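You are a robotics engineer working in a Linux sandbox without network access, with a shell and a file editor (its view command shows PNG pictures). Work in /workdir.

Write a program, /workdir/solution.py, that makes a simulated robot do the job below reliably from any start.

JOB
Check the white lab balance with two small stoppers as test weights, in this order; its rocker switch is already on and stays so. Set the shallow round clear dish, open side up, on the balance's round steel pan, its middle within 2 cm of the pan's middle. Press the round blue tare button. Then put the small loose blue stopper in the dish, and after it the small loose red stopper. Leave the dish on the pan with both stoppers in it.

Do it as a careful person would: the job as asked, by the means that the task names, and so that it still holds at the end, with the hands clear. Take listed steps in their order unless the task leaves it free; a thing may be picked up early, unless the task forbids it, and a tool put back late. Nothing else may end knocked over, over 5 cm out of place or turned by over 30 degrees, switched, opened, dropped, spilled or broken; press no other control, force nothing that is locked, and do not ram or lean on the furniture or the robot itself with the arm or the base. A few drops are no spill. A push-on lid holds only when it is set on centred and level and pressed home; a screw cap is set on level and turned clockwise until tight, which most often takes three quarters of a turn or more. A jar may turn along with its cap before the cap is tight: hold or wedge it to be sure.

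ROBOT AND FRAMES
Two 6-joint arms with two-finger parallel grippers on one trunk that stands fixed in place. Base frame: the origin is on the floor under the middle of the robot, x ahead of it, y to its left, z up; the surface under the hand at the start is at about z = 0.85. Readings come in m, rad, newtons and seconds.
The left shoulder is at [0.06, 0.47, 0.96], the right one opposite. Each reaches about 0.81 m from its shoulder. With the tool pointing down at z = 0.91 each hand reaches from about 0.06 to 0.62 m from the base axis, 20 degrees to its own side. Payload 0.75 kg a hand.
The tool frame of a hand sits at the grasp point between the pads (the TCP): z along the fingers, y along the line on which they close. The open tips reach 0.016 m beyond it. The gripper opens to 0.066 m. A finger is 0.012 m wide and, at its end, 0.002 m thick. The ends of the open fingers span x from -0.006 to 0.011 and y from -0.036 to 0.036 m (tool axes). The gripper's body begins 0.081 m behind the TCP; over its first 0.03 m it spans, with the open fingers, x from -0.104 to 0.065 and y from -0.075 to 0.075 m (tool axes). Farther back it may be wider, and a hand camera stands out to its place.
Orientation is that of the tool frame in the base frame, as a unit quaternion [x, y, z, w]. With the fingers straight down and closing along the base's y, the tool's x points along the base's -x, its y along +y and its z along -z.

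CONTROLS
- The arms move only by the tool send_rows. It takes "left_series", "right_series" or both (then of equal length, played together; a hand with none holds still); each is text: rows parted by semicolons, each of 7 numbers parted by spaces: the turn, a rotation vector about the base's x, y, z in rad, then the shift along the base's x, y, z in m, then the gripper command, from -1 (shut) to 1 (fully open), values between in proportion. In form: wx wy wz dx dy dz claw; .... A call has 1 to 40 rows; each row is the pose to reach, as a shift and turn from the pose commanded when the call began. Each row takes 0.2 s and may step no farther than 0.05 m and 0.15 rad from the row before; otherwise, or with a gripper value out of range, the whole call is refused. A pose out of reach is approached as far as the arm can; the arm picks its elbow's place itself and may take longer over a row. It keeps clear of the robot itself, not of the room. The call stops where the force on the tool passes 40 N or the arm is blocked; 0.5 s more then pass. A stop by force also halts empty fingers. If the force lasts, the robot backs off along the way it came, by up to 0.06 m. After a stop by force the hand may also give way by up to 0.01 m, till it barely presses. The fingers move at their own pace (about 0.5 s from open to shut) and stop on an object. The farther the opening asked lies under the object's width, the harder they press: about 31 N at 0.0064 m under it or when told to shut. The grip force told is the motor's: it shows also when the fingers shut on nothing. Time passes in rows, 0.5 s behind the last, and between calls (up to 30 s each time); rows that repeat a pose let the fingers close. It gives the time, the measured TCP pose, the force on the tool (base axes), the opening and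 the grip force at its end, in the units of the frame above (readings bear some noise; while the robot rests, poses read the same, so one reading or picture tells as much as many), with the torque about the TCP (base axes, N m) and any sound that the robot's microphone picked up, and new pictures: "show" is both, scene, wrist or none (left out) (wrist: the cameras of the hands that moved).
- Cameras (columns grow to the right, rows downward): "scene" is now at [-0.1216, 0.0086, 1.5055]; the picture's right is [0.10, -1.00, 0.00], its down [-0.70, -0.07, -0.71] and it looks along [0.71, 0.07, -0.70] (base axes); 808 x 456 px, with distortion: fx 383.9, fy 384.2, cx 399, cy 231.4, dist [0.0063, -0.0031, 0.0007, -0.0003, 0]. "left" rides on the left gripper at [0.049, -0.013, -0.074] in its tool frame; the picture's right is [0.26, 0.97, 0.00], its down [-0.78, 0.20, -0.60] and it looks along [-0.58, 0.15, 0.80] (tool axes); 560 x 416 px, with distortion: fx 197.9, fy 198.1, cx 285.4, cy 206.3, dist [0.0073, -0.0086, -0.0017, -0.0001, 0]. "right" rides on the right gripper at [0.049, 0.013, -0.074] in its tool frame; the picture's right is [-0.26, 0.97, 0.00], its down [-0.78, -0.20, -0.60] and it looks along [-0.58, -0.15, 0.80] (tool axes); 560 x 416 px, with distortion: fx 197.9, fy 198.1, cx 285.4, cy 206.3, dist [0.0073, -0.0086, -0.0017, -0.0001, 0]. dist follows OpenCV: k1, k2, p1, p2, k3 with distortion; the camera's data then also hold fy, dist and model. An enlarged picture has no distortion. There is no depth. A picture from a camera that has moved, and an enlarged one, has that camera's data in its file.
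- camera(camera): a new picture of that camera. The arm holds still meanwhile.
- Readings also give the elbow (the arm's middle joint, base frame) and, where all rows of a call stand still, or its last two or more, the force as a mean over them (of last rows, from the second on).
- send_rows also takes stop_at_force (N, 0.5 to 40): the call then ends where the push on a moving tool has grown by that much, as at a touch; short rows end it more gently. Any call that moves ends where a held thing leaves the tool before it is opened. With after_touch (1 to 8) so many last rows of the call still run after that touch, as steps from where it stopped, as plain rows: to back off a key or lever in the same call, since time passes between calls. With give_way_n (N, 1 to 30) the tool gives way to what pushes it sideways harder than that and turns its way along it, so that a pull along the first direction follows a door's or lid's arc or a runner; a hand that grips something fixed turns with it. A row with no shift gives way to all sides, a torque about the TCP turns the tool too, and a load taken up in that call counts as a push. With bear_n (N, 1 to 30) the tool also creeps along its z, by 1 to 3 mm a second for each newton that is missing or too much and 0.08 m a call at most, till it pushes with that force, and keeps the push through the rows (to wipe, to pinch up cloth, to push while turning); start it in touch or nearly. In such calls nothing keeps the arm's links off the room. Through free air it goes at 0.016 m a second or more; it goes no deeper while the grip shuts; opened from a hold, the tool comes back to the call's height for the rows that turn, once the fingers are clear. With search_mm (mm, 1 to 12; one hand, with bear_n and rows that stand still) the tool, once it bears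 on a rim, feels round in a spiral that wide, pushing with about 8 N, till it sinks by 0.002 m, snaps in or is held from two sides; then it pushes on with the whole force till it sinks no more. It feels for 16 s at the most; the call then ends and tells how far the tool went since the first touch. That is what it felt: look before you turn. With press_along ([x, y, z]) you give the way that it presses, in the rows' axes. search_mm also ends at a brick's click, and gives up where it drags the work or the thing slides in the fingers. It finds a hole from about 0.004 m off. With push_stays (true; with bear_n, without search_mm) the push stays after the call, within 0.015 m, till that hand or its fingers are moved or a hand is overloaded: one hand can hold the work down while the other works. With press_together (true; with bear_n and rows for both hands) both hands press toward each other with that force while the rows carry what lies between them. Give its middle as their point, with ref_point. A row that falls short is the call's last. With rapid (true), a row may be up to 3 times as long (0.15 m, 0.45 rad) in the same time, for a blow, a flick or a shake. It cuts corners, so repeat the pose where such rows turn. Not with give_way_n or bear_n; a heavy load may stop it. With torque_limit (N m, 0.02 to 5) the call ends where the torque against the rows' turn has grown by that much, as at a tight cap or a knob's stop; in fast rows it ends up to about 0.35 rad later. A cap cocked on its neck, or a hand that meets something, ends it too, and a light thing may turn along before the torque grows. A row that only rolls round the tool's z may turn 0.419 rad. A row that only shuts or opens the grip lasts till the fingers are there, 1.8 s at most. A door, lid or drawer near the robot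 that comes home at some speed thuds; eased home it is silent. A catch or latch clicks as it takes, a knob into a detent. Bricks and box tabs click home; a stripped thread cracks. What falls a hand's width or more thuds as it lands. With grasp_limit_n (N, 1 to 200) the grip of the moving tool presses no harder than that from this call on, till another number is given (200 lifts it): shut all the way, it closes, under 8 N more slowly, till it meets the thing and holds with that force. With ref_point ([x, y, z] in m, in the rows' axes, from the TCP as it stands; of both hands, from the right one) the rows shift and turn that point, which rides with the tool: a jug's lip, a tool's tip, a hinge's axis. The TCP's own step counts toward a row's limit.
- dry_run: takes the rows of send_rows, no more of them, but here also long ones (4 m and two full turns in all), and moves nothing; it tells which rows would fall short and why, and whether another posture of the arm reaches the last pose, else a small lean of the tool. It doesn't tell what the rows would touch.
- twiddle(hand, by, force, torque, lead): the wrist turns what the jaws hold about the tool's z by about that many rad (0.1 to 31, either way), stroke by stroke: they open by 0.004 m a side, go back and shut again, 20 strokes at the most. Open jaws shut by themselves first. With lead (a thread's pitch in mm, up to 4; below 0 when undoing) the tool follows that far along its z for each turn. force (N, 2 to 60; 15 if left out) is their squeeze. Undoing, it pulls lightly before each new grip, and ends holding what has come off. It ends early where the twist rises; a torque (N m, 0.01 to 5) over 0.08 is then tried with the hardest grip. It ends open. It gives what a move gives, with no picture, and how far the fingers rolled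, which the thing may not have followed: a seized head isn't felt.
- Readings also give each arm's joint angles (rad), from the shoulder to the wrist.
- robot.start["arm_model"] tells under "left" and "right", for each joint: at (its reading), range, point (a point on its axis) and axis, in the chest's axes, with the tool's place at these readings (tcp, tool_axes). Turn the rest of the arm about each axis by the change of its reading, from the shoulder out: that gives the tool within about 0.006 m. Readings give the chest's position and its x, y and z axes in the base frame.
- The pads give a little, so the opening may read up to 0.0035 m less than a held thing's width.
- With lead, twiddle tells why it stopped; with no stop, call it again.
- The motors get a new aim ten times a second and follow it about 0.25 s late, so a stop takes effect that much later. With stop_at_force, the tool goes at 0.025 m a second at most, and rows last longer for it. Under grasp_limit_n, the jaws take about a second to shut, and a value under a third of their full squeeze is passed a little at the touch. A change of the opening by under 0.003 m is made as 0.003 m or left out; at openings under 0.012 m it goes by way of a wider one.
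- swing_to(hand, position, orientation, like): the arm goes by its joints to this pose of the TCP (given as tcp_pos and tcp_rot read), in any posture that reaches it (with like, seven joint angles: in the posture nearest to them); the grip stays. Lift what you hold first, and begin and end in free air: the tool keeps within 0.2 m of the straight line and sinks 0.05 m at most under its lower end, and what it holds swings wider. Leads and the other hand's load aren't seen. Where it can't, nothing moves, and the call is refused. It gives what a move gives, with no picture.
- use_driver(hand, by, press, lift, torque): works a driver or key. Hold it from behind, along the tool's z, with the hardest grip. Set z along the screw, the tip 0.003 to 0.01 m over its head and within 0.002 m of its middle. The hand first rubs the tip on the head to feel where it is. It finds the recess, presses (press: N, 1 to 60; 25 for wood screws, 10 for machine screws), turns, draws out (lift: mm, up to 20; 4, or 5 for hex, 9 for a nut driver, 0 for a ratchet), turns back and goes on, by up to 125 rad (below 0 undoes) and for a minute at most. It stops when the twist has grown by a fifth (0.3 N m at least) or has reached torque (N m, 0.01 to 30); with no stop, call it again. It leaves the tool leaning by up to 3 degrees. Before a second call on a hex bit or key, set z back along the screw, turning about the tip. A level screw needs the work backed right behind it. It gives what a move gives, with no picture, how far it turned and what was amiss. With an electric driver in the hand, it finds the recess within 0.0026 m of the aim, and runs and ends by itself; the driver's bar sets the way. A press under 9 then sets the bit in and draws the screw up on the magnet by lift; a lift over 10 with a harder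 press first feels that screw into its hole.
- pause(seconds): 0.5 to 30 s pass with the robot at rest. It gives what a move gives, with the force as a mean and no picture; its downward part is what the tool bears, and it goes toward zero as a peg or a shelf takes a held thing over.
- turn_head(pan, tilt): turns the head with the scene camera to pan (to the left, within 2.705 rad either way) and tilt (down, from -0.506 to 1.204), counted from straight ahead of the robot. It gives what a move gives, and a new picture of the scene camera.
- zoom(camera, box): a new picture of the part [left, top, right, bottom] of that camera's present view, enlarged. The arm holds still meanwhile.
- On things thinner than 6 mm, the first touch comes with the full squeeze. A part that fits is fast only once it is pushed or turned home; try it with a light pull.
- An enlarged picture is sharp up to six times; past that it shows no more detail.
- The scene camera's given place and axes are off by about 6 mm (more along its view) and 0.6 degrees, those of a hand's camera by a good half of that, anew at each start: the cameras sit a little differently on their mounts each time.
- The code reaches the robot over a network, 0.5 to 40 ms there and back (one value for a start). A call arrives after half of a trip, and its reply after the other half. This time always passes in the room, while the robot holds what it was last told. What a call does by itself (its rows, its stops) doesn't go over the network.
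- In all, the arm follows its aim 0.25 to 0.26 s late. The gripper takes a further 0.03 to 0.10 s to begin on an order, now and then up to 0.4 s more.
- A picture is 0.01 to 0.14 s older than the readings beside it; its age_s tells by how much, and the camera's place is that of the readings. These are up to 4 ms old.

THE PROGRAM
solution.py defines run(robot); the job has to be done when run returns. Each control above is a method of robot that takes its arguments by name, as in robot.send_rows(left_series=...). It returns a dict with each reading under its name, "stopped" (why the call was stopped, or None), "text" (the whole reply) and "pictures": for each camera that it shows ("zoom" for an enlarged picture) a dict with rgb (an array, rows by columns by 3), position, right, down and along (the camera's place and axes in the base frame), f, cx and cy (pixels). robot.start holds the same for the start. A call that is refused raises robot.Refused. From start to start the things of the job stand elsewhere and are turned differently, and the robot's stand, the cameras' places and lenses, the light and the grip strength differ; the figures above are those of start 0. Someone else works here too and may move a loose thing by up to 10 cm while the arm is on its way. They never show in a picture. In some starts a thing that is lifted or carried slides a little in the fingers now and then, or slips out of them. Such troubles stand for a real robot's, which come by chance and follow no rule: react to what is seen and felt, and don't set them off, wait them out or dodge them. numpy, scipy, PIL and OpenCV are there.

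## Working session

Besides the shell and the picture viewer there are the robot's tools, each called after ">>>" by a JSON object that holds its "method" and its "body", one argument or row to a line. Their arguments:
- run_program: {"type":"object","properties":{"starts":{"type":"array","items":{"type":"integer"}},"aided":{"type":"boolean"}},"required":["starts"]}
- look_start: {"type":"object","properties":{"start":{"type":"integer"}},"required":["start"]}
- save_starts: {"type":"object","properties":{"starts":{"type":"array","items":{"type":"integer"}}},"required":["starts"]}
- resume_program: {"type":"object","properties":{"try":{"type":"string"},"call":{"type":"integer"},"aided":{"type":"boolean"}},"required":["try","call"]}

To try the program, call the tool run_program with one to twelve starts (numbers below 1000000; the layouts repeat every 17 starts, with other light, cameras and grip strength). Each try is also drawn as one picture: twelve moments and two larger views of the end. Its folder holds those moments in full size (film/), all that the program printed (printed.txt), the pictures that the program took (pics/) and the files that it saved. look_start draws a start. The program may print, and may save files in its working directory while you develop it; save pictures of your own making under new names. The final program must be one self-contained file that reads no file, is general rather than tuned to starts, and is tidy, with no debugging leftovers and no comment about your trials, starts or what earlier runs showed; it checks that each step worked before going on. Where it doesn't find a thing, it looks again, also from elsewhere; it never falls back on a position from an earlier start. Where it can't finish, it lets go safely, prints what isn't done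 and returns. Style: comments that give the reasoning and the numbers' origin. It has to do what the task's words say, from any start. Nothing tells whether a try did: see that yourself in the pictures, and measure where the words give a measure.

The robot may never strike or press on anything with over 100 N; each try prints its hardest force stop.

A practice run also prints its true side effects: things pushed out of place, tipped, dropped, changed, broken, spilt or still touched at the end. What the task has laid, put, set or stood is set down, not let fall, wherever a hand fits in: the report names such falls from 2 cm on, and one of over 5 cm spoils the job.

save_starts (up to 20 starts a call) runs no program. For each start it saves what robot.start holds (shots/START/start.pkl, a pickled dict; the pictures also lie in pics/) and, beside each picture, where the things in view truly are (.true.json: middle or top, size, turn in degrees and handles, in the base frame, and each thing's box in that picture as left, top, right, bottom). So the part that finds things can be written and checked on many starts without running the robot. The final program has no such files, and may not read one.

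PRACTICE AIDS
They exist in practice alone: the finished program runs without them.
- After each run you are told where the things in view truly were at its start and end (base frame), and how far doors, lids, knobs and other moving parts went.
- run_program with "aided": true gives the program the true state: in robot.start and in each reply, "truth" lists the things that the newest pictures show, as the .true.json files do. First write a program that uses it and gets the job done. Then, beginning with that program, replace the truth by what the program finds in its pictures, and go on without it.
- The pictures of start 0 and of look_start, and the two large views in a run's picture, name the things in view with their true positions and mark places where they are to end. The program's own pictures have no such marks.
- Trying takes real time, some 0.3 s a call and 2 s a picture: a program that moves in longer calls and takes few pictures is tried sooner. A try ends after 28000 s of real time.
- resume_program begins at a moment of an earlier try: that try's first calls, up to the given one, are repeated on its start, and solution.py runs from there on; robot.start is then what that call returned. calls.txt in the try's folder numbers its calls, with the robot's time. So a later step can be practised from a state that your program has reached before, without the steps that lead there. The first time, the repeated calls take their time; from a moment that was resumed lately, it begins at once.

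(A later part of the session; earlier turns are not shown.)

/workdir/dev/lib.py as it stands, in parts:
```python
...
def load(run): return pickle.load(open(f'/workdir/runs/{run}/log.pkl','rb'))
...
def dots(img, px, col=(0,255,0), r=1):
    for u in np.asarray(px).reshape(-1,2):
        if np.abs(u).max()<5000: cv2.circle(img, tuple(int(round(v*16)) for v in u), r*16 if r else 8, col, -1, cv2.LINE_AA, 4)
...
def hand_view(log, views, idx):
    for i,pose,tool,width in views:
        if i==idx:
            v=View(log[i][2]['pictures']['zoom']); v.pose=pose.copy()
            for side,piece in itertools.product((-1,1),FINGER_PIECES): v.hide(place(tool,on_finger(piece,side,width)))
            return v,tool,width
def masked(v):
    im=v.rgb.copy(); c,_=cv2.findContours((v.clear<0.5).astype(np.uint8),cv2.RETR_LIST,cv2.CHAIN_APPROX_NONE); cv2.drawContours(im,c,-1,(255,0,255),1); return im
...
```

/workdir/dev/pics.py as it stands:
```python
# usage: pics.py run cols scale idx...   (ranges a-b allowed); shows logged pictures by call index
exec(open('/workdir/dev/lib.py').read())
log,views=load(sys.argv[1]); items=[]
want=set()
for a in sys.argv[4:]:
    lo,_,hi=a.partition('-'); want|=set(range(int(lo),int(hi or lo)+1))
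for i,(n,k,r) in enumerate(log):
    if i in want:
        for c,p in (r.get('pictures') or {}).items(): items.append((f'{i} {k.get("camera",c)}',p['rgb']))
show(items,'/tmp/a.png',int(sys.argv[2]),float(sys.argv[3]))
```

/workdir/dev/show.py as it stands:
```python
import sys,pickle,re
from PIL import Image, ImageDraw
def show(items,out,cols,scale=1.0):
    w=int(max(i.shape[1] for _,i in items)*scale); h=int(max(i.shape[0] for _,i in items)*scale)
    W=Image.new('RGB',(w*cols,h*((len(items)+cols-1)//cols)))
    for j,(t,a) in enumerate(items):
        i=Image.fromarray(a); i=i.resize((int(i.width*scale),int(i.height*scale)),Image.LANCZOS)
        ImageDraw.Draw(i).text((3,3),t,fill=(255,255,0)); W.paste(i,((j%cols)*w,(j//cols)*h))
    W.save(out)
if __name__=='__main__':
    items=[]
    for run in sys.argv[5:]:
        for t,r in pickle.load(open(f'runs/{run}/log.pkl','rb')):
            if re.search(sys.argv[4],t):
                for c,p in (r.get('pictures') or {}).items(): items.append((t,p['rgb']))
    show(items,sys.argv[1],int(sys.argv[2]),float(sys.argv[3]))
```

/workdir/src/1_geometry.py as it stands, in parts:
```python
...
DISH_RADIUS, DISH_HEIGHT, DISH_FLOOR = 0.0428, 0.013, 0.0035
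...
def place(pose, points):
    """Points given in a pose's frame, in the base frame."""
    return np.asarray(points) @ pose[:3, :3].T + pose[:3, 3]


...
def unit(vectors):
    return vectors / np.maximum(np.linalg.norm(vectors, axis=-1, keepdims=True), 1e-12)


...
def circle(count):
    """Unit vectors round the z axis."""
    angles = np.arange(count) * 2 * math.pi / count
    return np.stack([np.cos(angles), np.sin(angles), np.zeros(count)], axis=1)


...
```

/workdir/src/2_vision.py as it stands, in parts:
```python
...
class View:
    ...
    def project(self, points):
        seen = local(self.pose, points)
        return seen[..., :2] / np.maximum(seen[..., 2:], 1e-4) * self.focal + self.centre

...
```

```bash
cd /workdir; grep -n "" runs/007_start4/notes.txt | sed -n 1,40p | cut -c1-220; python - <<'P'
exec(open('/workdir/dev/lib.py').read())
log,views=load('007_start4')
for i,(n,k,r) in enumerate(log):
    if r.get('truth'):
        t={x['name']:x for x in r['truth']}
        if i==0: print(r['truth'])
        print(i,n,k.get('camera',''),{a[:14]:np.round(b.get('middle',b.get('top')),4).tolist() for a,b in t.items() if any(w in a for w in ('dish','stopper','pan'))})
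P
```

```text
1:[2 2s] move l to [0.297 0.47  1.134] err [0.1 0.  1.7] rot 0.2 F [11.4 -1.2  6.9] w 0.066 
2:[3 6s] move r to [ 0.297 -0.47   1.134] err [-0.6 -1.6  6.9] rot 1.3 F [ -9.    1.8 -10.2] w 0.066 
3:[7 7s] survey bal [0.5126 0.2307] dish [0.3096 0.0129 0.8625] {'blue': (array([0.4561, 0.022 , 0.863 ]), 0.19, False), 'red': (array([0.3757, 0.1755, 0.863 ]), 0.17, False)}
4:[7 7s] best_plan left gap 0.03 heading -60 lean 20 margin 0.43
5:[8 8s] set_opening 0.066 w 0.066 grip 0.0 
6:[9 11s] move l to [0.298 0.302 0.984] err [-3.2  2.4 -0.9] rot 0.7 F [-0.1  1.5  5.8] w 0.066 
7:[10 11s] locate_camera [ 0.2  3.8 -1.2]
8:[11 14s] move l to [0.513 0.231 0.997] err [-1.6  1.1 -7. ] rot 0.4 F [-14.7   7.8  -3.8] w 0.066 
9:[12 14s] learn seen [0.5161 0.2207 0.9008] n [-0.056 -0.025  0.998] -> [0.4997 0.2151 0.9019] belief [-1 -4  6 46 34  8  0  0  4]
10:[13 17s] move l to [0.331 0.061 1.024] err [ 2.4 -0.4  1.1] rot 0.5 F [-8.5 12.5 -6. ] w 0.026 
11:[14 19s] move l to [0.331 0.061 0.94 ] err [1.6 0.7 1.4] rot 0.5 F [ 1.3 -1.4  6.8] w 0.026 
12:[15 19s] learn seen [0.2959 0.0029 0.8649] n [-0.002  0.05   0.999] -> [0.2957 0.0034 0.8626] belief [-1 -2  7 44 35  8  0  0  3]
13:[16 21s] move l to [0.328 0.034 0.884] err [-0.4 -1.6  0.2] rot 0.8 F [-5.8 11.4  2.4] w 0.026 
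14:[17 21s] learn seen [0.2959 0.0047 0.8642] n [-0.006  0.046  0.999] -> [0.2957 0.0045 0.8626] belief [ 0 -1  5 43 38  9  0  0  3]
15:[18 22s] move l to [0.333 0.026 0.856] err [ 0.8 -1.4 -0.3] rot 0.8 F [-8.4 11.7  2.2] w 0.026 
16:[19 24s] move l to [0.333 0.026 0.856] err [ 1.5 -1.1  0.6] rot 0.4 F [-9.5 13.5  0.9] w 0.026 
17:[20 24s] move l to [0.333 0.026 0.856] err [-0.3  0.8 -0.7] rot 0.3 F [  7.3 -10.6  -3. ] w 0.026 
18:[21 26s] set_opening 0.0 w 0.0035 grip 24.8 
19:[22 27s] move l to [0.331 0.027 0.885] err [ 0.1 -1.6 -1.9] rot 0.3 F [-0.5  1.4 -9.9] w 0.0035 
20:[23 27s] sight_held_dish [  3.7 -40.    6.6] was [ -1.2 -41.2   9.1] n [-0.307  0.009 -0.952] was [-0.336  0.004 -0.942]
21:[24 31s] move l to [0.384 0.286 0.884] err [ 0.9 -1.5  8.5] rot 0.9 F [11.6 -8.5 -0.9] w 0.0035 
22:[25 32s] move l to [0.384 0.285 0.946] err [ 2.7 -2.6  7.1] rot 0.9 F [-0.2 -1.  -9.5] w 0.0035 
23:[26 35s] move l to [0.627 0.286 0.945] err [ 3.5 -2.5  2.4] rot 1.1 F [-25.1   7.9  -6.5] w 0.0035 
24:[27 35s] sight_held_dish [  3.4 -40.5   4. ] was [  3.7 -40.    6.6] n [-0.243 -0.039 -0.969] was [-0.307  0.009 -0.952]
25:[28 37s] move l to [0.627 0.287 0.92 ] err [ 3.3 -0.3  2.2] rot 0.7 F [-17.9   5.2  -2.2] w 0.0035 
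26:[29 39s] move l to [0.63  0.286 0.905] err [ 4.5 -0.4 11.8] rot 1.9 F [ 3.6  0.1 14.8] w 0.0037 
27:[30 40s] push_down held back 11.8  tip [0.6352 0.2855 0.9193] F [-18.7   5.1  -4.1] 
28:[31 41s] set_opening 0.016 w 0.0154 grip 0.0 
29:[32 42s] move l to [0.625 0.291 0.959] err [ 4.1 -1.1 -5.6] rot 0.5 F [ 0.9 -1.3 -8.1] w 0.0154 
30:[33 44s] move l to [0.612 0.301 1.02 ] err [2.4 1.1 4. ] rot 0.4 F [-1.7  0.5 -8.4] w 0.0154 
31:[34 47s] move l to [0.297 0.47  1.134] err [ 2.  0. 20.] rot 1.4 F [10.7 -2.1  7.5] w 0.0154 
32:[38 48s] survey bal [0.5125 0.2308] dish [0.634  0.2624 0.9255] {'blue': (array([0.4561, 0.0221, 0.863 ]), 0.19, False), 'red': (array([0.3757, 0.1755, 0.863 ]), 0.15, False)}
33:[39 53s] move l to [0.512 0.231 0.997] err [-3.1  1.5 -7.4] rot 1.4 F [-14.4   8.7  -3.1] w 0.0 
34:[40 53s] learn seen [0.4997 0.2158 0.8996] n [-0.002 -0.004  1.   ] -> [0.4991 0.2153 0.9018] belief [-1  0  2 47 41  9  0  0  3]
35:[41 55s] move l to [0.502 0.214 0.947] err [-3.4  1.3 -8.1] rot 1.2 F [ 2.  -1.7  5.9] w 0.0 
36:[42 56s] move l to [0.502 0.214 0.947] err [-0.8 -0.4 -5.2] rot 0.6 F [ 4.4 -4.3 -4.5] w 0.0 
37:[43 57s] move l to [0.502 0.214 0.947] err [-0.7  1.4 -0.2] rot 0.5 F [ 2.7 -2.4 -7.8] w 0.0 
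38:[44 57s] learn seen [0.4996 0.2158 0.9026] n [0.001 0.004 1.   ] -> [0.4997 0.2165 0.902 ] belief [-1  0  3 44 41  8  0  0  3]
39:[45 58s] move l to [0.502 0.215 0.916] err [-2.2  2.3 -1.6] rot 0.3 F [ 2.5 -0.6  6.2] w 0.0 
40:[46 59s] move l to [0.502 0.215 0.916] err [-1.7  1.6 -2.3] rot 0.3 F [-13.3   9.3  -0.8] w 0.0 
[{'name': 'petri dish', 'centre': [0.309, 0.011, 0.857], 'size': [0.088, 0.088, 0.014], 'yaw': -92.0, 'tilt': 0, 'foot_top_z': [0.85, 0.864]}, {'name': 'balance pan', 'top': [0.62, 0.26, 0.913], 'size': [0.084, 0.084], 'yaw': -90.0}, {'name': 'balance tare button', 'centre': [0.51, 0.226, 0.904], 'handles': [[0.51, 0.226, 0.907]], 'moves': 'slides', 'axis': [0.0, 0.0, -1.0], 'now': -0.0, 'shut_open': [0.0, 0.002]}, {'name': 'spare stopper', 'centre': [0.453, 0.02, 0.859], 'size': [0.014, 0.014, 0.019], 'yaw': 163.0, 'tilt': 0, 'foot_top_z': [0.85, 0.869]}, {'name': 'spare stopper', 'centre': [0.374, 0.172, 0.859], 'size': [0.014, 0.014, 0.019], 'yaw': 93.0, 'tilt': 0, 'foot_top_z': [0.85, 0.869]}, {'name': 'glass thermometer', 'centre': [0.41, -0.005, 0.854], 'size': [0.009, 0.009, 0.15], 'yaw': 0.0, 'tilt': 89, 'foot_top_z': [0.849, 0.859]}, {'name': 'hotplate stir dial', 'centre': [0.488, -0.055, 0.9], 'handles': [[0.49, -0.055, 0.899]], 'moves': 'turns', 'axis': [0.99, 0.0, -0.15], 'pivot': [0.499, -0.055, 0.898], 'now': 0.0, 'shut_open': [0.0, 180.0]}, {'name': 'hotplate heat dial', 'centre': [0.488, 0.035, 0.9], 'handles': [[0.49, 0.035, 0.899]], 'moves': 'turns', 'axis': [-0.99, 0.0, 0.15], 'pivot': [0.499, 0.035, 0.898], 'now': 270.0, 'shut_open': [270.0, 0.0]}, {'name': 'balance power switch', 'centre': [0.51, 0.195, 0.903], 'handles': [[0.51, 0.194, 0.907]], 'moves': 'turns', 'axis': [1.0, 0.0, 0.0], 'pivot': [0.51, 0.195, 0.902], 'now': 9.0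, 'shut_open': [-9.0, 9.0]}, {'name': 'lab balance', 'centre': [0.585, 0.26, 0.878], 'size': [0.18, 0.22, 0.057], 'yaw': -90.0, 'tilt': 0, 'foot_top_z': [0.85, 0.907]}, {'name': 'balance pan', 'centre': [0.62, 0.26, 0.907], 'size': [0.116, 0.116, 0.011], 'yaw': -90.0, 'tilt': 0, 'foot_top_z': [0.902, 0.913]}, {'name': 'block heater power switch', 'centre': [0.478, -0.184, 0.878], 'handles': [[0.474, -0.183, 0.878]], 'moves': 'turns', 'axis': [0.0, 0.0, 1.0], 'pivot': [0.479, -0.184, 0.878], 'now': -9.0, 'shut_open': [-9.0, 9.0]}, {'name': 'block heater timer button', 'centre': [0.477, -0.228, 0.878], 'handles': [[0.474, -0.228, 0.878]], 'moves': 'slides', 'axis': [1.0, 0.0, 0.0], 'now': -0.0, 'shut_open': [0.0, 0.002]}, {'name': 'hotplate', 'centre': [0.63, -0.01, 0.9], 'size': [0.2, 0.271, 0.1], 'yaw': -90.0, 'tilt': 0, 'foot_top_z': [0.85, 0.95]}, {'name': 'block heater temperature dial', 'centre': [0.468, -0.308, 0.883], 'handles': [[0.465, -0.308, 0.883]], 'moves': 'turns', 'axis': [1.0, 0.0, 0.0], 'pivot': [0.479, -0.308, 0.883], 'now': 0.0, 'shut_open': [0.0, 110.0]}, {'name': 'block heater', 'centre': [0.57, -0.25, 0.91], 'size': [0.18, 0.18, 0.121], 'yaw': -90.0, 'tilt': 0, 'foot_top_z': [0.85, 0.971]}]Traceback (most recent call last):
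  File "<stdin>", line 7, in <module>
    return _wrapfunc(a, 'round', decimals=decimals, out=out)
    return _wrapit(obj, method, *args, **kwds)
    result = getattr(arr, method)(*args, **kwds)
TypeError: unsupported operand type(s) for *: 'NoneType' and 'float'
```

```bash
cd /workdir; cat > dev/truth.py <<'P'
exec(open('/workdir/dev/lib.py').read())
log,views=load(sys.argv[1])
last=None
for i,(n,k,r) in enumerate(log):
    if r.get('truth'):
        s=' '.join('%s %s t%s'%(x['name'].split()[-1],x['centre'],x.get('tilt')) for x in r['truth'] if any(w in x['name'] for w in ('dish','stopper')))
        if s!=last: print(i,n,k.get('camera',''),s)
        last=s
P
python dev/truth.py 007_start4; python dev/truth.py 007_start12; python dev/truth.py 007_start0;python dev/truth.py 007_start1
```

```text
0 start  dish [0.309, 0.011, 0.857] t0 stopper [0.453, 0.02, 0.859] t0 stopper [0.374, 0.172, 0.859] t0
19 send_rows  dish [0.308, 0.011, 0.857] t0 stopper [0.453, 0.02, 0.859] t0 stopper [0.374, 0.172, 0.859] t0
20 send_rows  dish [0.308, 0.014, 0.857] t0 stopper [0.453, 0.02, 0.859] t0 stopper [0.374, 0.172, 0.859] t0
21 send_rows  dish [0.308, 0.013, 0.885] t0 stopper [0.453, 0.02, 0.859] t0 stopper [0.374, 0.172, 0.859] t0
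23 send_rows  dish [0.378, 0.253, 0.892] t1 stopper [0.453, 0.02, 0.859] t0 stopper [0.374, 0.172, 0.859] t0
24 send_rows  dish [0.38, 0.253, 0.952] t1 stopper [0.453, 0.02, 0.859] t0 stopper [0.374, 0.172, 0.859] t0
25 send_rows  dish [0.623, 0.256, 0.948] t1 stopper [0.453, 0.02, 0.859] t0 stopper [0.374, 0.172, 0.859] t0
27 send_rows  dish [0.622, 0.259, 0.924] t6 stopper [0.453, 0.02, 0.859] t0 stopper [0.374, 0.172, 0.859] t0
28 send_rows  dish [0.627, 0.258, 0.922] t6 stopper [0.453, 0.02, 0.859] t0 stopper [0.374, 0.172, 0.859] t0
29 send_rows  dish [0.628, 0.258, 0.923] t4 stopper [0.453, 0.02, 0.859] t0 stopper [0.374, 0.172, 0.859] t0
30 send_rows  dish [0.628, 0.257, 0.92] t0 stopper [0.453, 0.02, 0.859] t0 stopper [0.374, 0.172, 0.859] t0
66 send_rows  dish [0.628, 0.257, 0.92] t0 stopper [0.436, 0.019, 0.883] t1 stopper [0.374, 0.172, 0.859] t0
67 send_rows  dish [0.628, 0.257, 0.92] t0 stopper [0.416, 0.018, 0.883] t0 stopper [0.374, 0.172, 0.859] t0
68 send_rows  dish [0.628, 0.257, 0.92] t0 stopper [0.411, 0.246, 0.894] t2 stopper [0.374, 0.172, 0.859] t0
69 send_rows  dish [0.628, 0.257, 0.92] t0 stopper [0.418, 0.248, 0.979] t1 stopper [0.374, 0.172, 0.859] t0
70 send_rows  dish [0.628, 0.257, 0.92] t0 stopper [0.648, 0.253, 0.971] t1 stopper [0.374, 0.172, 0.859] t0
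72 send_rows  dish [0.628, 0.257, 0.92] t0 stopper [0.644, 0.252, 0.933] t0 stopper [0.374, 0.172, 0.859] t0
73 send_rows  dish [0.629, 0.257, 0.92] t0 stopper [0.645, 0.251, 0.926] t1 stopper [0.374, 0.172, 0.859] t0
74 send_rows  dish [0.63, 0.256, 0.92] t0 stopper [0.646, 0.25, 0.926] t1 stopper [0.374, 0.172, 0.859] t0
75 send_rows  dish [0.634, 0.255, 0.92] t2 stopper [0.65, 0.249, 0.926] t2 stopper [0.374, 0.172, 0.859] t0
76 send_rows  dish [0.634, 0.254, 0.92] t0 stopper [0.65, 0.249, 0.927] t3 stopper [0.374, 0.172, 0.859] t0
77 send_rows  dish [0.634, 0.254, 0.92] t0 stopper [0.651, 0.249, 0.926] t0 stopper [0.374, 0.172, 0.859] t0
78 send_rows  dish [0.634, 0.255, 0.92] t0 stopper [0.65, 0.249, 0.926] t0 stopper [0.374, 0.172, 0.859] t0
91 send_rows  dish [0.632, 0.254, 0.921] t1 stopper [0.65, 0.247, 0.927] t1 stopper [0.374, 0.172, 0.859] t0
92 send_rows  dish [0.632, 0.254, 0.949] t1 stopper [0.65, 0.248, 0.955] t1 stopper [0.374, 0.172, 0.859] t0
94 send_rows  dish [0.621, 0.262, 0.937] t3 stopper [0.638, 0.255, 0.943] t3 stopper [0.374, 0.172, 0.859] t0
96 send_rows  dish [0.621, 0.262, 0.922] t3 stopper [0.639, 0.254, 0.928] t3 stopper [0.374, 0.172, 0.859] t0
97 send_rows  dish [0.621, 0.26, 0.922] t5 stopper [0.639, 0.253, 0.929] t5 stopper [0.374, 0.172, 0.859] t0
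98 send_rows  dish [0.621, 0.26, 0.923] t5 stopper [0.638, 0.252, 0.929] t5 stopper [0.374, 0.172, 0.859] t0
99 send_rows  dish [0.623, 0.263, 0.92] t0 stopper [0.642, 0.257, 0.926] t0 stopper [0.374, 0.172, 0.859] t0
100 send_rows  dish [0.621, 0.263, 0.92] t0 stopper [0.64, 0.257, 0.926] t0 stopper [0.374, 0.172, 0.859] t0
135 send_rows  dish [0.621, 0.263, 0.92] t0 stopper [0.64, 0.257, 0.926] t0 stopper [0.373, 0.171, 0.859] t0
136 send_rows  dish [0.621, 0.263, 0.92] t0 stopper [0.64, 0.257, 0.926] t0 stopper [0.364, 0.178, 0.889] t0
137 send_rows  dish [0.621, 0.263, 0.92] t0 stopper [0.64, 0.257, 0.926] t0 stopper [0.408, 0.261, 0.888] t0
138 send_rows  dish [0.621, 0.263, 0.92] t0 stopper [0.64, 0.257, 0.926] t0 stopper [0.413, 0.263, 0.964] t0
139 send_rows  dish [0.621, 0.263, 0.92] t0 stopper [0.64, 0.257, 0.926] t0 stopper [0.612, 0.266, 0.961] t1
141 send_rows  dish [0.621, 0.263, 0.92] t0 stopper [0.64, 0.257, 0.926] t0 stopper [0.607, 0.264, 0.927] t1
142 send_rows  dish [0.623, 0.262, 0.92] t0 stopper [0.642, 0.255, 0.926] t0 stopper [0.609, 0.263, 0.926] t0
144 send_rows  dish [0.624, 0.262, 0.92] t0 stopper [0.643, 0.255, 0.926] t0 stopper [0.61, 0.263, 0.926] t0
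145 send_rows  dish [0.622, 0.262, 0.92] t0 stopper [0.641, 0.256, 0.926] t0 stopper [0.608, 0.263, 0.926] t0
0 start  dish [0.3, 0.129, 0.857] t0 stopper [0.291, -0.114, 0.859] t0 stopper [0.439, 0.234, 0.859] t0
2 send_rows  dish [0.3, 0.129, 0.857] t0 stopper [0.291, -0.114, 0.859] t0 stopper [0.439, 0.234, 0.859] t0 stopper [0.522, -0.794, 0.957] t1
3 turn_head  dish [0.3, 0.129, 0.857] t0 stopper [0.291, -0.114, 0.859] t0 stopper [0.439, 0.234, 0.859] t0
22 send_rows  dish [0.299, 0.133, 0.857] t0 stopper [0.291, -0.114, 0.859] t0 stopper [0.439, 0.234, 0.859] t0
23 send_rows  dish [0.301, 0.132, 0.887] t1 stopper [0.291, -0.114, 0.859] t0 stopper [0.439, 0.234, 0.859] t0
25 send_rows  dish [0.378, 0.259, 0.888] t3 stopper [0.291, -0.114, 0.859] t0 stopper [0.439, 0.234, 0.859] t0
26 send_rows  dish [0.381, 0.258, 0.948] t2 stopper [0.291, -0.114, 0.859] t0 stopper [0.439, 0.234, 0.859] t0
27 send_rows  dish [0.621, 0.257, 0.94] t2 stopper [0.291, -0.114, 0.859] t0 stopper [0.439, 0.234, 0.859] t0
29 send_rows  dish [0.622, 0.257, 0.922] t4 stopper [0.291, -0.114, 0.859] t0 stopper [0.439, 0.234, 0.859] t0
30 send_rows  dish [0.627, 0.258, 0.922] t5 stopper [0.291, -0.114, 0.859] t0 stopper [0.439, 0.234, 0.859] t0
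31 send_rows  dish [0.628, 0.257, 0.921] t3 stopper [0.291, -0.114, 0.859] t0 stopper [0.439, 0.234, 0.859] t0
32 send_rows  dish [0.628, 0.257, 0.92] t0 stopper [0.291, -0.114, 0.859] t0 stopper [0.439, 0.234, 0.859] t0
33 send_rows  dish [0.624, 0.258, 0.92] t0 stopper [0.291, -0.114, 0.859] t0 stopper [0.439, 0.234, 0.859] t0
87 send_rows  dish [0.624, 0.258, 0.92] t0 stopper [0.291, -0.114, 0.86] t0 stopper [0.439, 0.234, 0.859] t0
88 send_rows  dish [0.624, 0.258, 0.92] t0 stopper [0.288, -0.102, 0.88] t1 stopper [0.439, 0.234, 0.859] t0
89 send_rows  dish [0.624, 0.258, 0.92] t0 stopper [0.411, 0.25, 0.898] t1 stopper [0.439, 0.234, 0.859] t0
90 send_rows  dish [0.624, 0.258, 0.92] t0 stopper [0.417, 0.249, 0.98] t2 stopper [0.439, 0.234, 0.859] t0
91 send_rows  dish [0.624, 0.258, 0.92] t0 stopper [0.642, 0.251, 0.976] t2 stopper [0.439, 0.234, 0.859] t0
92 zoom left dish [0.624, 0.258, 0.92] t0 stopper [0.642, 0.251, 0.977] t2 stopper [0.439, 0.234, 0.859] t0
93 send_rows  dish [0.624, 0.258, 0.92] t0 stopper [0.642, 0.253, 0.934] t1 stopper [0.439, 0.234, 0.859] t0
94 send_rows  dish [0.625, 0.258, 0.92] t0 stopper [0.644, 0.252, 0.926] t2 stopper [0.439, 0.234, 0.859] t0
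95 send_rows  dish [0.626, 0.257, 0.92] t0 stopper [0.646, 0.251, 0.927] t2 stopper [0.439, 0.234, 0.859] t0
96 send_rows  dish [0.628, 0.256, 0.92] t0 stopper [0.649, 0.25, 0.926] t4 stopper [0.439, 0.234, 0.859] t0
97 send_rows  dish [0.629, 0.256, 0.92] t0 stopper [0.65, 0.249, 0.927] t4 stopper [0.439, 0.234, 0.859] t0
98 send_rows  dish [0.629, 0.256, 0.92] t0 stopper [0.651, 0.249, 0.926] t0 stopper [0.439, 0.234, 0.859] t0
112 send_rows  dish [0.629, 0.256, 0.92] t0 stopper [0.651, 0.249, 0.926] t0 stopper [0.44, 0.234, 0.86] t0
113 send_rows  dish [0.629, 0.256, 0.92] t0 stopper [0.651, 0.249, 0.926] t0 stopper [0.426, 0.239, 0.887] t0
114 send_rows  dish [0.629, 0.256, 0.92] t0 stopper [0.651, 0.249, 0.926] t0 stopper [0.414, 0.238, 0.888] t0
115 send_rows  dish [0.629, 0.256, 0.92] t0 stopper [0.651, 0.249, 0.926] t0 stopper [0.413, 0.257, 0.888] t0
116 send_rows  dish [0.629, 0.256, 0.92] t0 stopper [0.651, 0.249, 0.926] t0 stopper [0.415, 0.256, 0.964] t0
117 send_rows  dish [0.629, 0.256, 0.92] t0 stopper [0.651, 0.249, 0.926] t0 stopper [0.619, 0.257, 0.961] t1
119 send_rows  dish [0.629, 0.256, 0.92] t0 stopper [0.651, 0.249, 0.926] t0 stopper [0.617, 0.258, 0.935] t0
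120 send_rows  dish [0.632, 0.255, 0.92] t0 stopper [0.654, 0.248, 0.926] t0 stopper [0.619, 0.258, 0.926] t1
122 send_rows  dish [0.632, 0.255, 0.92] t0 stopper [0.654, 0.248, 0.926] t0 stopper [0.619, 0.258, 0.926] t0
123 send_rows  dish [0.629, 0.256, 0.92] t0 stopper [0.651, 0.249, 0.926] t0 stopper [0.616, 0.259, 0.926] t0
0 start  dish [0.322, 0.228, 0.857] t0 stopper [0.459, 0.03, 0.859] t0 stopper [0.305, 0.356, 0.859] t0
20 send_rows  dish [0.324, 0.227, 0.857] t0 stopper [0.459, 0.03, 0.859] t0 stopper [0.305, 0.356, 0.859] t0
21 send_rows  dish [0.322, 0.225, 0.857] t0 stopper [0.459, 0.03, 0.859] t0 stopper [0.305, 0.356, 0.859] t0
22 send_rows  dish [0.325, 0.224, 0.89] t1 stopper [0.459, 0.03, 0.859] t0 stopper [0.305, 0.356, 0.859] t0
24 send_rows  dish [0.38, 0.306, 0.888] t3 stopper [0.459, 0.03, 0.859] t0 stopper [0.305, 0.356, 0.859] t0
25 send_rows  dish [0.382, 0.306, 0.946] t3 stopper [0.459, 0.03, 0.859] t0 stopper [0.305, 0.356, 0.859] t0
26 send_rows  dish [0.623, 0.309, 0.935] t3 stopper [0.459, 0.03, 0.859] t0 stopper [0.305, 0.356, 0.859] t0
28 send_rows  dish [0.624, 0.311, 0.925] t3 stopper [0.459, 0.03, 0.859] t0 stopper [0.305, 0.356, 0.859] t0
29 send_rows  dish [0.629, 0.309, 0.922] t5 stopper [0.459, 0.03, 0.859] t0 stopper [0.305, 0.356, 0.859] t0
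30 send_rows  dish [0.629, 0.309, 0.923] t5 stopper [0.459, 0.03, 0.859] t0 stopper [0.305, 0.356, 0.859] t0
31 send_rows  dish [0.632, 0.315, 0.921] t2 stopper [0.459, 0.03, 0.859] t0 stopper [0.305, 0.356, 0.859] t0
32 send_rows  dish [0.624, 0.316, 0.92] t0 stopper [0.459, 0.03, 0.859] t0 stopper [0.305, 0.356, 0.859] t0
34 send_rows  dish [0.624, 0.316, 0.92] t0 stopper [0.459, 0.03, 0.859] t0 stopper [0.305, 0.356, 0.859] t0 stopper [0.522, -0.744, 0.957] t1
39 send_rows  dish [0.624, 0.316, 0.92] t0 stopper [0.459, 0.03, 0.859] t0 stopper [0.305, 0.356, 0.859] t0
53 turn_head  dish [0.624, 0.316, 0.92] t0 stopper [0.459, 0.03, 0.859] t0 stopper [0.305, 0.356, 0.859] t0 stopper [0.522, -0.744, 0.957] t1
57 send_rows  dish [0.624, 0.316, 0.92] t0 stopper [0.459, 0.03, 0.859] t0 stopper [0.305, 0.356, 0.859] t0
64 send_rows  dish [0.624, 0.316, 0.92] t0 stopper [0.459, 0.029, 0.86] t0 stopper [0.305, 0.356, 0.859] t0
65 send_rows  dish [0.624, 0.316, 0.92] t0 stopper [0.451, 0.038, 0.885] t1 stopper [0.305, 0.356, 0.859] t0
66 send_rows  dish [0.624, 0.316, 0.92] t0 stopper [0.417, 0.036, 0.885] t0 stopper [0.305, 0.356, 0.859] t0
67 send_rows  dish [0.624, 0.316, 0.92] t0 stopper [0.414, 0.307, 0.897] t1 stopper [0.305, 0.356, 0.859] t0
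68 send_rows  dish [0.624, 0.316, 0.92] t0 stopper [0.415, 0.309, 0.973] t1 stopper [0.305, 0.356, 0.859] t0
69 send_rows  dish [0.624, 0.316, 0.92] t0 stopper [0.641, 0.313, 0.966] t1 stopper [0.305, 0.356, 0.859] t0
71 send_rows  dish [0.624, 0.316, 0.92] t0 stopper [0.639, 0.314, 0.934] t0 stopper [0.305, 0.356, 0.859] t0
72 send_rows  dish [0.626, 0.316, 0.92] t0 stopper [0.639, 0.313, 0.926] t1 stopper [0.305, 0.356, 0.859] t0
73 send_rows  dish [0.626, 0.316, 0.92] t0 stopper [0.64, 0.313, 0.926] t1 stopper [0.305, 0.356, 0.859] t0
74 send_rows  dish [0.625, 0.309, 0.92] t0 stopper [0.639, 0.307, 0.926] t0 stopper [0.305, 0.356, 0.859] t0
75 send_rows  dish [0.622, 0.31, 0.92] t0 stopper [0.636, 0.307, 0.926] t0 stopper [0.305, 0.356, 0.859] t0
77 send_rows  dish [0.622, 0.31, 0.92] t0 stopper [0.636, 0.307, 0.926] t0 stopper [0.305, 0.356, 0.859] t0 stopper [0.522, -0.744, 0.957] t1
82 send_rows  dish [0.622, 0.31, 0.92] t0 stopper [0.636, 0.307, 0.926] t0 stopper [0.305, 0.356, 0.859] t0
90 send_rows  dish [0.622, 0.31, 0.92] t0 stopper [0.636, 0.307, 0.926] t0 stopper [0.305, 0.356, 0.86] t0
91 send_rows  dish [0.622, 0.31, 0.92] t0 stopper [0.636, 0.307, 0.926] t0 stopper [0.296, 0.362, 0.892] t1
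92 send_rows  dish [0.622, 0.31, 0.92] t0 stopper [0.636, 0.307, 0.926] t0 stopper [0.413, 0.31, 0.889] t1
93 send_rows  dish [0.622, 0.31, 0.92] t0 stopper [0.636, 0.307, 0.926] t0 stopper [0.415, 0.308, 0.959] t1
94 send_rows  dish [0.622, 0.31, 0.92] t0 stopper [0.636, 0.307, 0.926] t0 stopper [0.609, 0.31, 0.96] t0
96 send_rows  dish [0.622, 0.31, 0.92] t0 stopper [0.636, 0.307, 0.926] t0 stopper [0.609, 0.31, 0.937] t1
97 send_rows  dish [0.625, 0.309, 0.92] t0 stopper [0.639, 0.306, 0.926] t0 stopper [0.611, 0.308, 0.926] t2
98 send_rows  dish [0.626, 0.308, 0.92] t0 stopper [0.639, 0.305, 0.926] t0 stopper [0.612, 0.307, 0.926] t2
99 send_rows  dish [0.627, 0.308, 0.92] t0 stopper [0.64, 0.305, 0.926] t0 stopper [0.613, 0.307, 0.926] t0
102 send_rows  dish [0.627, 0.308, 0.92] t0 stopper [0.64, 0.305, 0.926] t0 stopper [0.613, 0.307, 0.926] t0 stopper [0.522, -0.744, 0.957] t1
0 start  dish [0.292, 0.094, 0.857] t0 stopper [0.439, 0.044, 0.859] t0 stopper [0.435, 0.272, 0.859] t0
18 send_rows  dish [0.293, 0.097, 0.857] t0 stopper [0.439, 0.044, 0.859] t0 stopper [0.435, 0.272, 0.859] t0
19 send_rows  dish [0.293, 0.098, 0.885] t0 stopper [0.439, 0.044, 0.859] t0 stopper [0.435, 0.272, 0.859] t0
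21 send_rows  dish [0.374, 0.257, 0.885] t2 stopper [0.439, 0.044, 0.859] t0 stopper [0.435, 0.272, 0.859] t0
22 send_rows  dish [0.378, 0.256, 0.947] t2 stopper [0.439, 0.044, 0.859] t0 stopper [0.435, 0.272, 0.859] t0
23 send_rows  dish [0.619, 0.258, 0.937] t2 stopper [0.439, 0.044, 0.859] t0 stopper [0.435, 0.272, 0.859] t0
25 send_rows  dish [0.62, 0.259, 0.922] t4 stopper [0.439, 0.044, 0.859] t0 stopper [0.435, 0.272, 0.859] t0
26 send_rows  dish [0.624, 0.258, 0.922] t4 stopper [0.439, 0.044, 0.859] t0 stopper [0.435, 0.272, 0.859] t0
27 send_rows  dish [0.624, 0.258, 0.921] t3 stopper [0.439, 0.044, 0.859] t0 stopper [0.435, 0.272, 0.859] t0
28 send_rows  dish [0.623, 0.253, 0.92] t0 stopper [0.439, 0.044, 0.859] t0 stopper [0.435, 0.272, 0.859] t0
29 send_rows  dish [0.615, 0.256, 0.92] t0 stopper [0.439, 0.044, 0.859] t0 stopper [0.435, 0.272, 0.859] t0
59 send_rows  dish [0.615, 0.256, 0.92] t0 stopper [0.44, 0.044, 0.86] t1 stopper [0.435, 0.272, 0.859] t0
60 send_rows  dish [0.615, 0.256, 0.92] t0 stopper [0.424, 0.047, 0.879] t1 stopper [0.435, 0.272, 0.859] t0
61 send_rows  dish [0.615, 0.256, 0.92] t0 stopper [0.413, 0.049, 0.877] t1 stopper [0.435, 0.272, 0.859] t0
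62 send_rows  dish [0.615, 0.256, 0.92] t0 stopper [0.412, 0.248, 0.889] t2 stopper [0.435, 0.272, 0.859] t0
63 send_rows  dish [0.615, 0.256, 0.92] t0 stopper [0.418, 0.249, 0.975] t1 stopper [0.435, 0.272, 0.859] t0
64 send_rows  dish [0.615, 0.256, 0.92] t0 stopper [0.634, 0.25, 0.969] t2 stopper [0.435, 0.272, 0.859] t0
66 send_rows  dish [0.615, 0.256, 0.92] t0 stopper [0.631, 0.248, 0.941] t1 stopper [0.435, 0.272, 0.859] t0
67 send_rows  dish [0.617, 0.255, 0.92] t0 stopper [0.634, 0.247, 0.926] t2 stopper [0.435, 0.272, 0.859] t0
68 send_rows  dish [0.617, 0.255, 0.92] t0 stopper [0.635, 0.247, 0.927] t2 stopper [0.435, 0.272, 0.859] t0
69 send_rows  dish [0.617, 0.255, 0.92] t0 stopper [0.635, 0.247, 0.926] t0 stopper [0.435, 0.272, 0.859] t0
70 send_rows  dish [0.616, 0.255, 0.92] t0 stopper [0.634, 0.247, 0.926] t0 stopper [0.435, 0.272, 0.859] t0
86 send_rows  dish [0.616, 0.255, 0.92] t0 stopper [0.634, 0.247, 0.926] t0 stopper [0.435, 0.271, 0.86] t0
87 send_rows  dish [0.616, 0.255, 0.92] t0 stopper [0.634, 0.247, 0.926] t0 stopper [0.423, 0.279, 0.886] t1
88 send_rows  dish [0.616, 0.255, 0.92] t0 stopper [0.634, 0.247, 0.926] t0 stopper [0.411, 0.28, 0.884] t1
89 send_rows  dish [0.616, 0.255, 0.92] t0 stopper [0.634, 0.247, 0.926] t0 stopper [0.412, 0.259, 0.884] t0
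90 send_rows  dish [0.616, 0.255, 0.92] t0 stopper [0.634, 0.247, 0.926] t0 stopper [0.415, 0.257, 0.962] t0
91 send_rows  dish [0.616, 0.255, 0.92] t0 stopper [0.634, 0.247, 0.926] t0 stopper [0.609, 0.26, 0.958] t0
93 send_rows  dish [0.616, 0.255, 0.92] t0 stopper [0.634, 0.247, 0.926] t0 stopper [0.603, 0.261, 0.926] t1
94 send_rows  dish [0.618, 0.254, 0.92] t0 stopper [0.635, 0.246, 0.926] t0 stopper [0.605, 0.259, 0.926] t0
95 send_rows  dish [0.618, 0.254, 0.92] t0 stopper [0.635, 0.246, 0.926] t0 stopper [0.605, 0.259, 0.926] t1
96 send_rows  dish [0.618, 0.254, 0.92] t0 stopper [0.635, 0.246, 0.926] t0 stopper [0.605, 0.259, 0.926] t0
```

```bash
cd /workdir; cat > /tmp/held.py <<'P'
exec(open('/workdir/dev/lib.py').read())
items=[]
for run in sys.argv[1:]:
    log,views=load(run)
    notes=open(f'/workdir/runs/{run}/notes.txt').read().splitlines()
    for l in notes:
        if 'sight_held_dish' in l:
            idx=int(l[1:].split()[0])-1
            v,tool,w=hand_view(log,views,idx)
            import re
            nums=[np.array(x.split(),float) for x in re.findall(r'\[([^\]s]+)\]',l)]
            p,p0,n,n0=nums
            im=masked(v)
            for pp,nn,col in ((p,n,(0,255,0)),(p0,n0,(255,0,0))):
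                nn=unit(nn); a=unit(np.cross(nn,[0,1,0])); b=np.cross(nn,a)
                pts=pp/1000+DISH_RADIUS*circle(40)[:,:2]@np.array([a,b])
                dots(im,v.project(place(tool,pts)),col,1)
            items.append((f'{run} {idx}',im))
show(items[:6],'/tmp/a.png',3,1.0)
P
python /tmp/held.py 007_start4 007_start1
```

```text
(no output)
```

View /tmp/a.png

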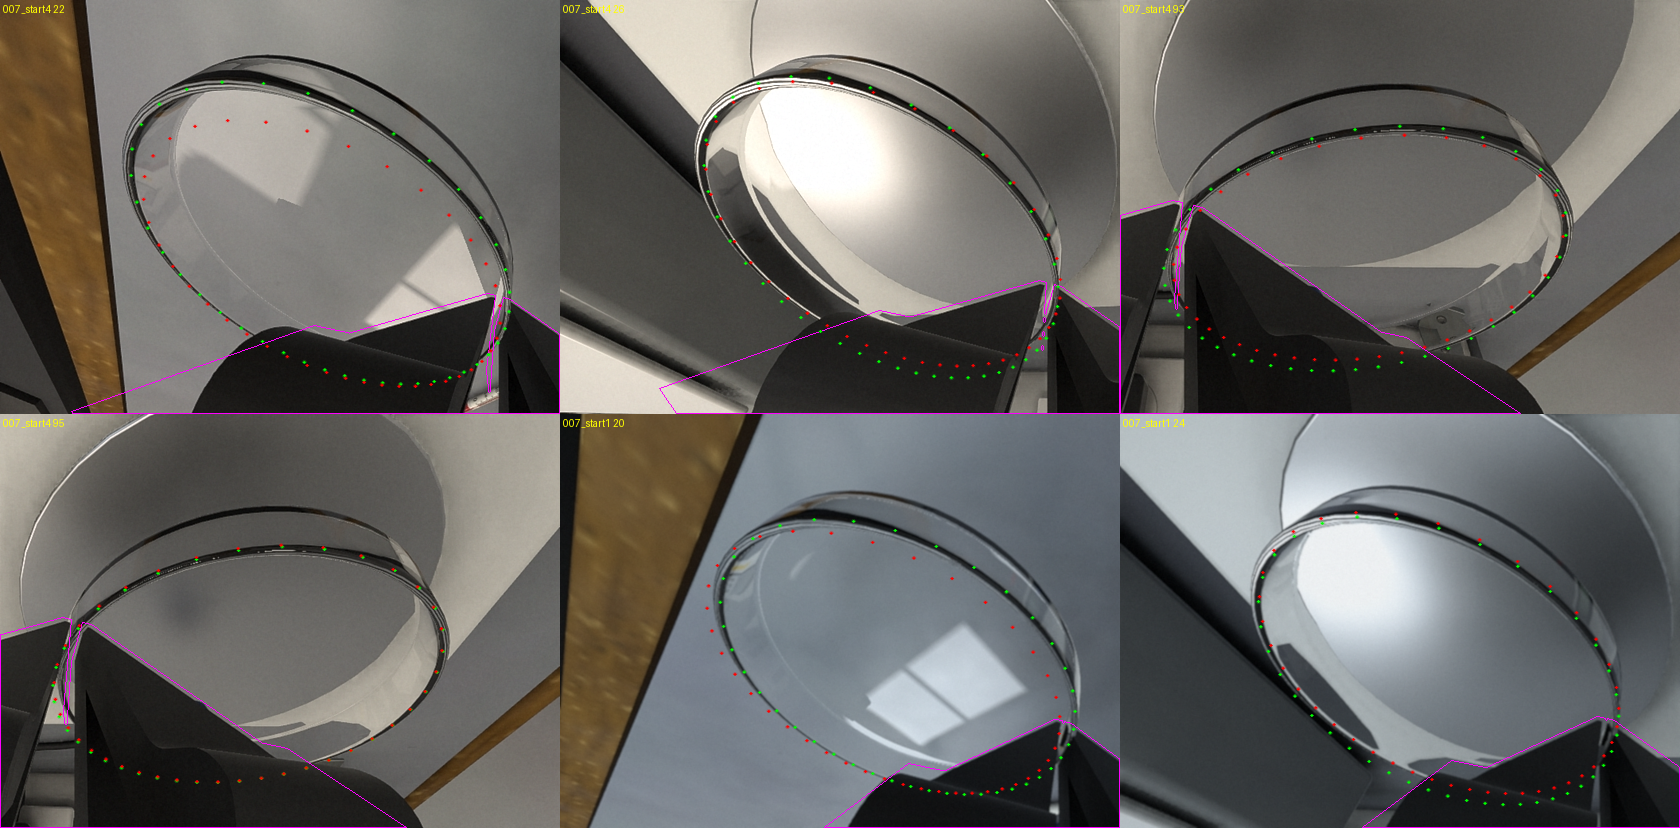

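```bash
cd /workdir; cat runs/007_start12/printed.txt; grep -n "" runs/007_start12/notes.txt | sed -n 46,78p | cut -c1-200; python dev/pics.py 007_start12 3 1.0 60-86
```

```text
Setback: the blue stopper is not where it was
Setback: the blue stopper is not where it was
Done.
46:[52 67s] move l to [0.507 0.232 0.948] err [ 1.2  0.3 -1.8] rot 0.6 F [ 1.1 -0.3 -9. ] w 0.0 
47:[53 68s] move l to [0.483 0.245 1.02 ] err [ 2.5 -1.8 -1.1] rot 0.1 F [ 3.4 -1.  -8.6] w 0.0 
48:[54 72s] move l to [0.297 0.47  1.134] err [ 2.8 -0.7 13.4] rot 1.4 F [ 1.9 -1.5 -6.4] w 0.0 
49:[58 72s] survey bal [0.511  0.2268] dish [0.6261 0.2587 0.9255] {'blue': (array([ 0.2915, -0.1139,  0.863 ]), 0.16, False), 'red': (array([0.4411, 0.235 , 0.863 ]), 0.17, False)}
50:[58 72s] best_plan left gap 0.03 heading -70 lean 20 margin 0.28
51:[59 76s] move l to [0.291 0.191 1.086] err [-0.7 -1.7  0.3] rot 0.5 F [-7.  10.1 -5.7] w 0.0359 
52:[60 80s] move l to [ 0.282 -0.088  1.024] err [-1.  -0.4 -7. ] rot 1.0 F [-11.8  27.2  -9.8] w 0.0359 
53:[60 80s] move l to [ 0.282 -0.088  1.024] err [-1.  -0.4 -7. ] rot 1.0 F [-11.8  27.2  -9.8] w 0.0359 
54:[61 81s] move l to [ 0.282 -0.088  0.94 ] err [ -2.4   0.7 -20.2] rot 2.1 F [ 11.6 -26.9   2.4] w 0.0359 
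55:[63 83s] move l to [ 0.269 -0.056  1.02 ] err [ 1.7 -2.6 -1.1] rot 0.4 F [ 0.2 -1.9 -8. ] w 0.0359 
56:[64 88s] move l to [0.297 0.47  1.134] err [ 0.6  1.1 21.1] rot 1.4 F [ -8.2  -1.8 -11.1] w 0.0359 
57:[68 89s] survey bal [0.5111 0.2268] dish [0.6262 0.2587 0.9255] {'blue': (array([ 0.2917, -0.114 ,  0.863 ]), 0.13, False), 'red': (array([0.4412, 0.2349, 0.863 ]), 0.15, False)}
58:[68 89s] best_plan left gap 0.03 heading -70 lean 20 margin 0.28
59:[69 92s] move l to [0.29  0.192 1.089] err [-0.4 -0.3 -0.2] rot 0.3 F [-7.3  8.8 -6.2] w 0.0359 
60:[70 96s] move l to [ 0.282 -0.088  1.024] err [ 0.8  0.7 -6.6] rot 0.6 F [-10.6  27.4  -9.9] w 0.0359 
61:[70 96s] move l to [ 0.282 -0.088  1.024] err [ 0.8  0.7 -6.6] rot 0.6 F [-10.6  27.4  -9.9] w 0.0359 
62:[71 97s] move l to [ 0.282 -0.088  0.94 ] err [ -2.9   1.6 -16. ] rot 1.5 F [  9.1 -20.5   1.2] w 0.0359 
63:[73 99s] move l to [ 0.268 -0.055  1.02 ] err [ 1.5 -2.1 -9.6] rot 0.9 F [ 1.8 -5.7 -6.9] w 0.0359 
64:[74 104s] move l to [0.297 0.47  1.134] err [ 0.1 -0.3 17.7] rot 1.6 F [ -8.4  -1.1 -10.3] w 0.0359 
65:[78 105s] survey bal [0.511  0.2268] dish [0.6262 0.2588 0.9255] {'blue': (array([ 0.2915, -0.1141,  0.863 ]), 0.12, False), 'red': (array([0.4412, 0.235 , 0.863 ]), 0.2, False)}
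66:[78 105s] best_plan left gap 0.03 heading -70 lean 20 margin 0.28
67:[79 109s] move l to [0.29  0.191 1.088] err [-1.3  0.   2.3] rot 0.4 F [-6.   9.4 -5.3] w 0.0359 
68:[80 112s] move l to [ 0.282 -0.088  1.024] err [-3.3  0.2 -3.3] rot 0.5 F [-10.   26.5 -11.3] w 0.0359 
69:[80 112s] move l to [ 0.282 -0.088  1.024] err [-3.3  0.2 -3.3] rot 0.5 F [-10.   26.5 -11.3] w 0.0359 
70:[81 114s] move l to [ 0.282 -0.088  0.94 ] err [ -1.5   0.9 -12.1] rot 0.9 F [  7.1 -18.8   2.3] w 0.0359 
71:[82 114s] fit_stopper misfit 0.22 axis [0. 0. 1.]
72:[82 114s] learn seen [ 0.2925 -0.1129  0.8644] n [0. 0. 1.] -> [ 0.2927 -0.1134  0.8631] belief [  6 -10   7 -25   9 -18   0   0  -3]
73:[83 116s] move l to [ 0.29  -0.106  0.884] err [-0.9  2.7  1.2] rot 0.4 F [-8.8 20.3 -0.1] w 0.0359 
74:[84 116s] fit_stopper misfit 0.11 axis [0. 0. 1.]
75:[84 116s] learn seen [ 0.2919 -0.112   0.8646] n [0. 0. 1.] -> [ 0.2924 -0.1127  0.8631] belief [  5  -8   5 -25  10 -18   0   0  -3]
76:[85 118s] move l to [ 0.293 -0.115  0.856] err [-0.  -3.6  2. ] rot 1.2 F [-8.5 21.7  0.4] w 0.0359 
77:[86 118s] move l to [ 0.293 -0.115  0.856] err [ 0.4 -1.8  0.5] rot 0.6 F [-7.2 16.4  0.8] w 0.0359 
78:[87 119s] move l to [ 0.293 -0.115  0.856] err [-0.3  0.6 -0.4] rot 0.2 F [-6.4 13.8  0.4] w 0.0359 
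```

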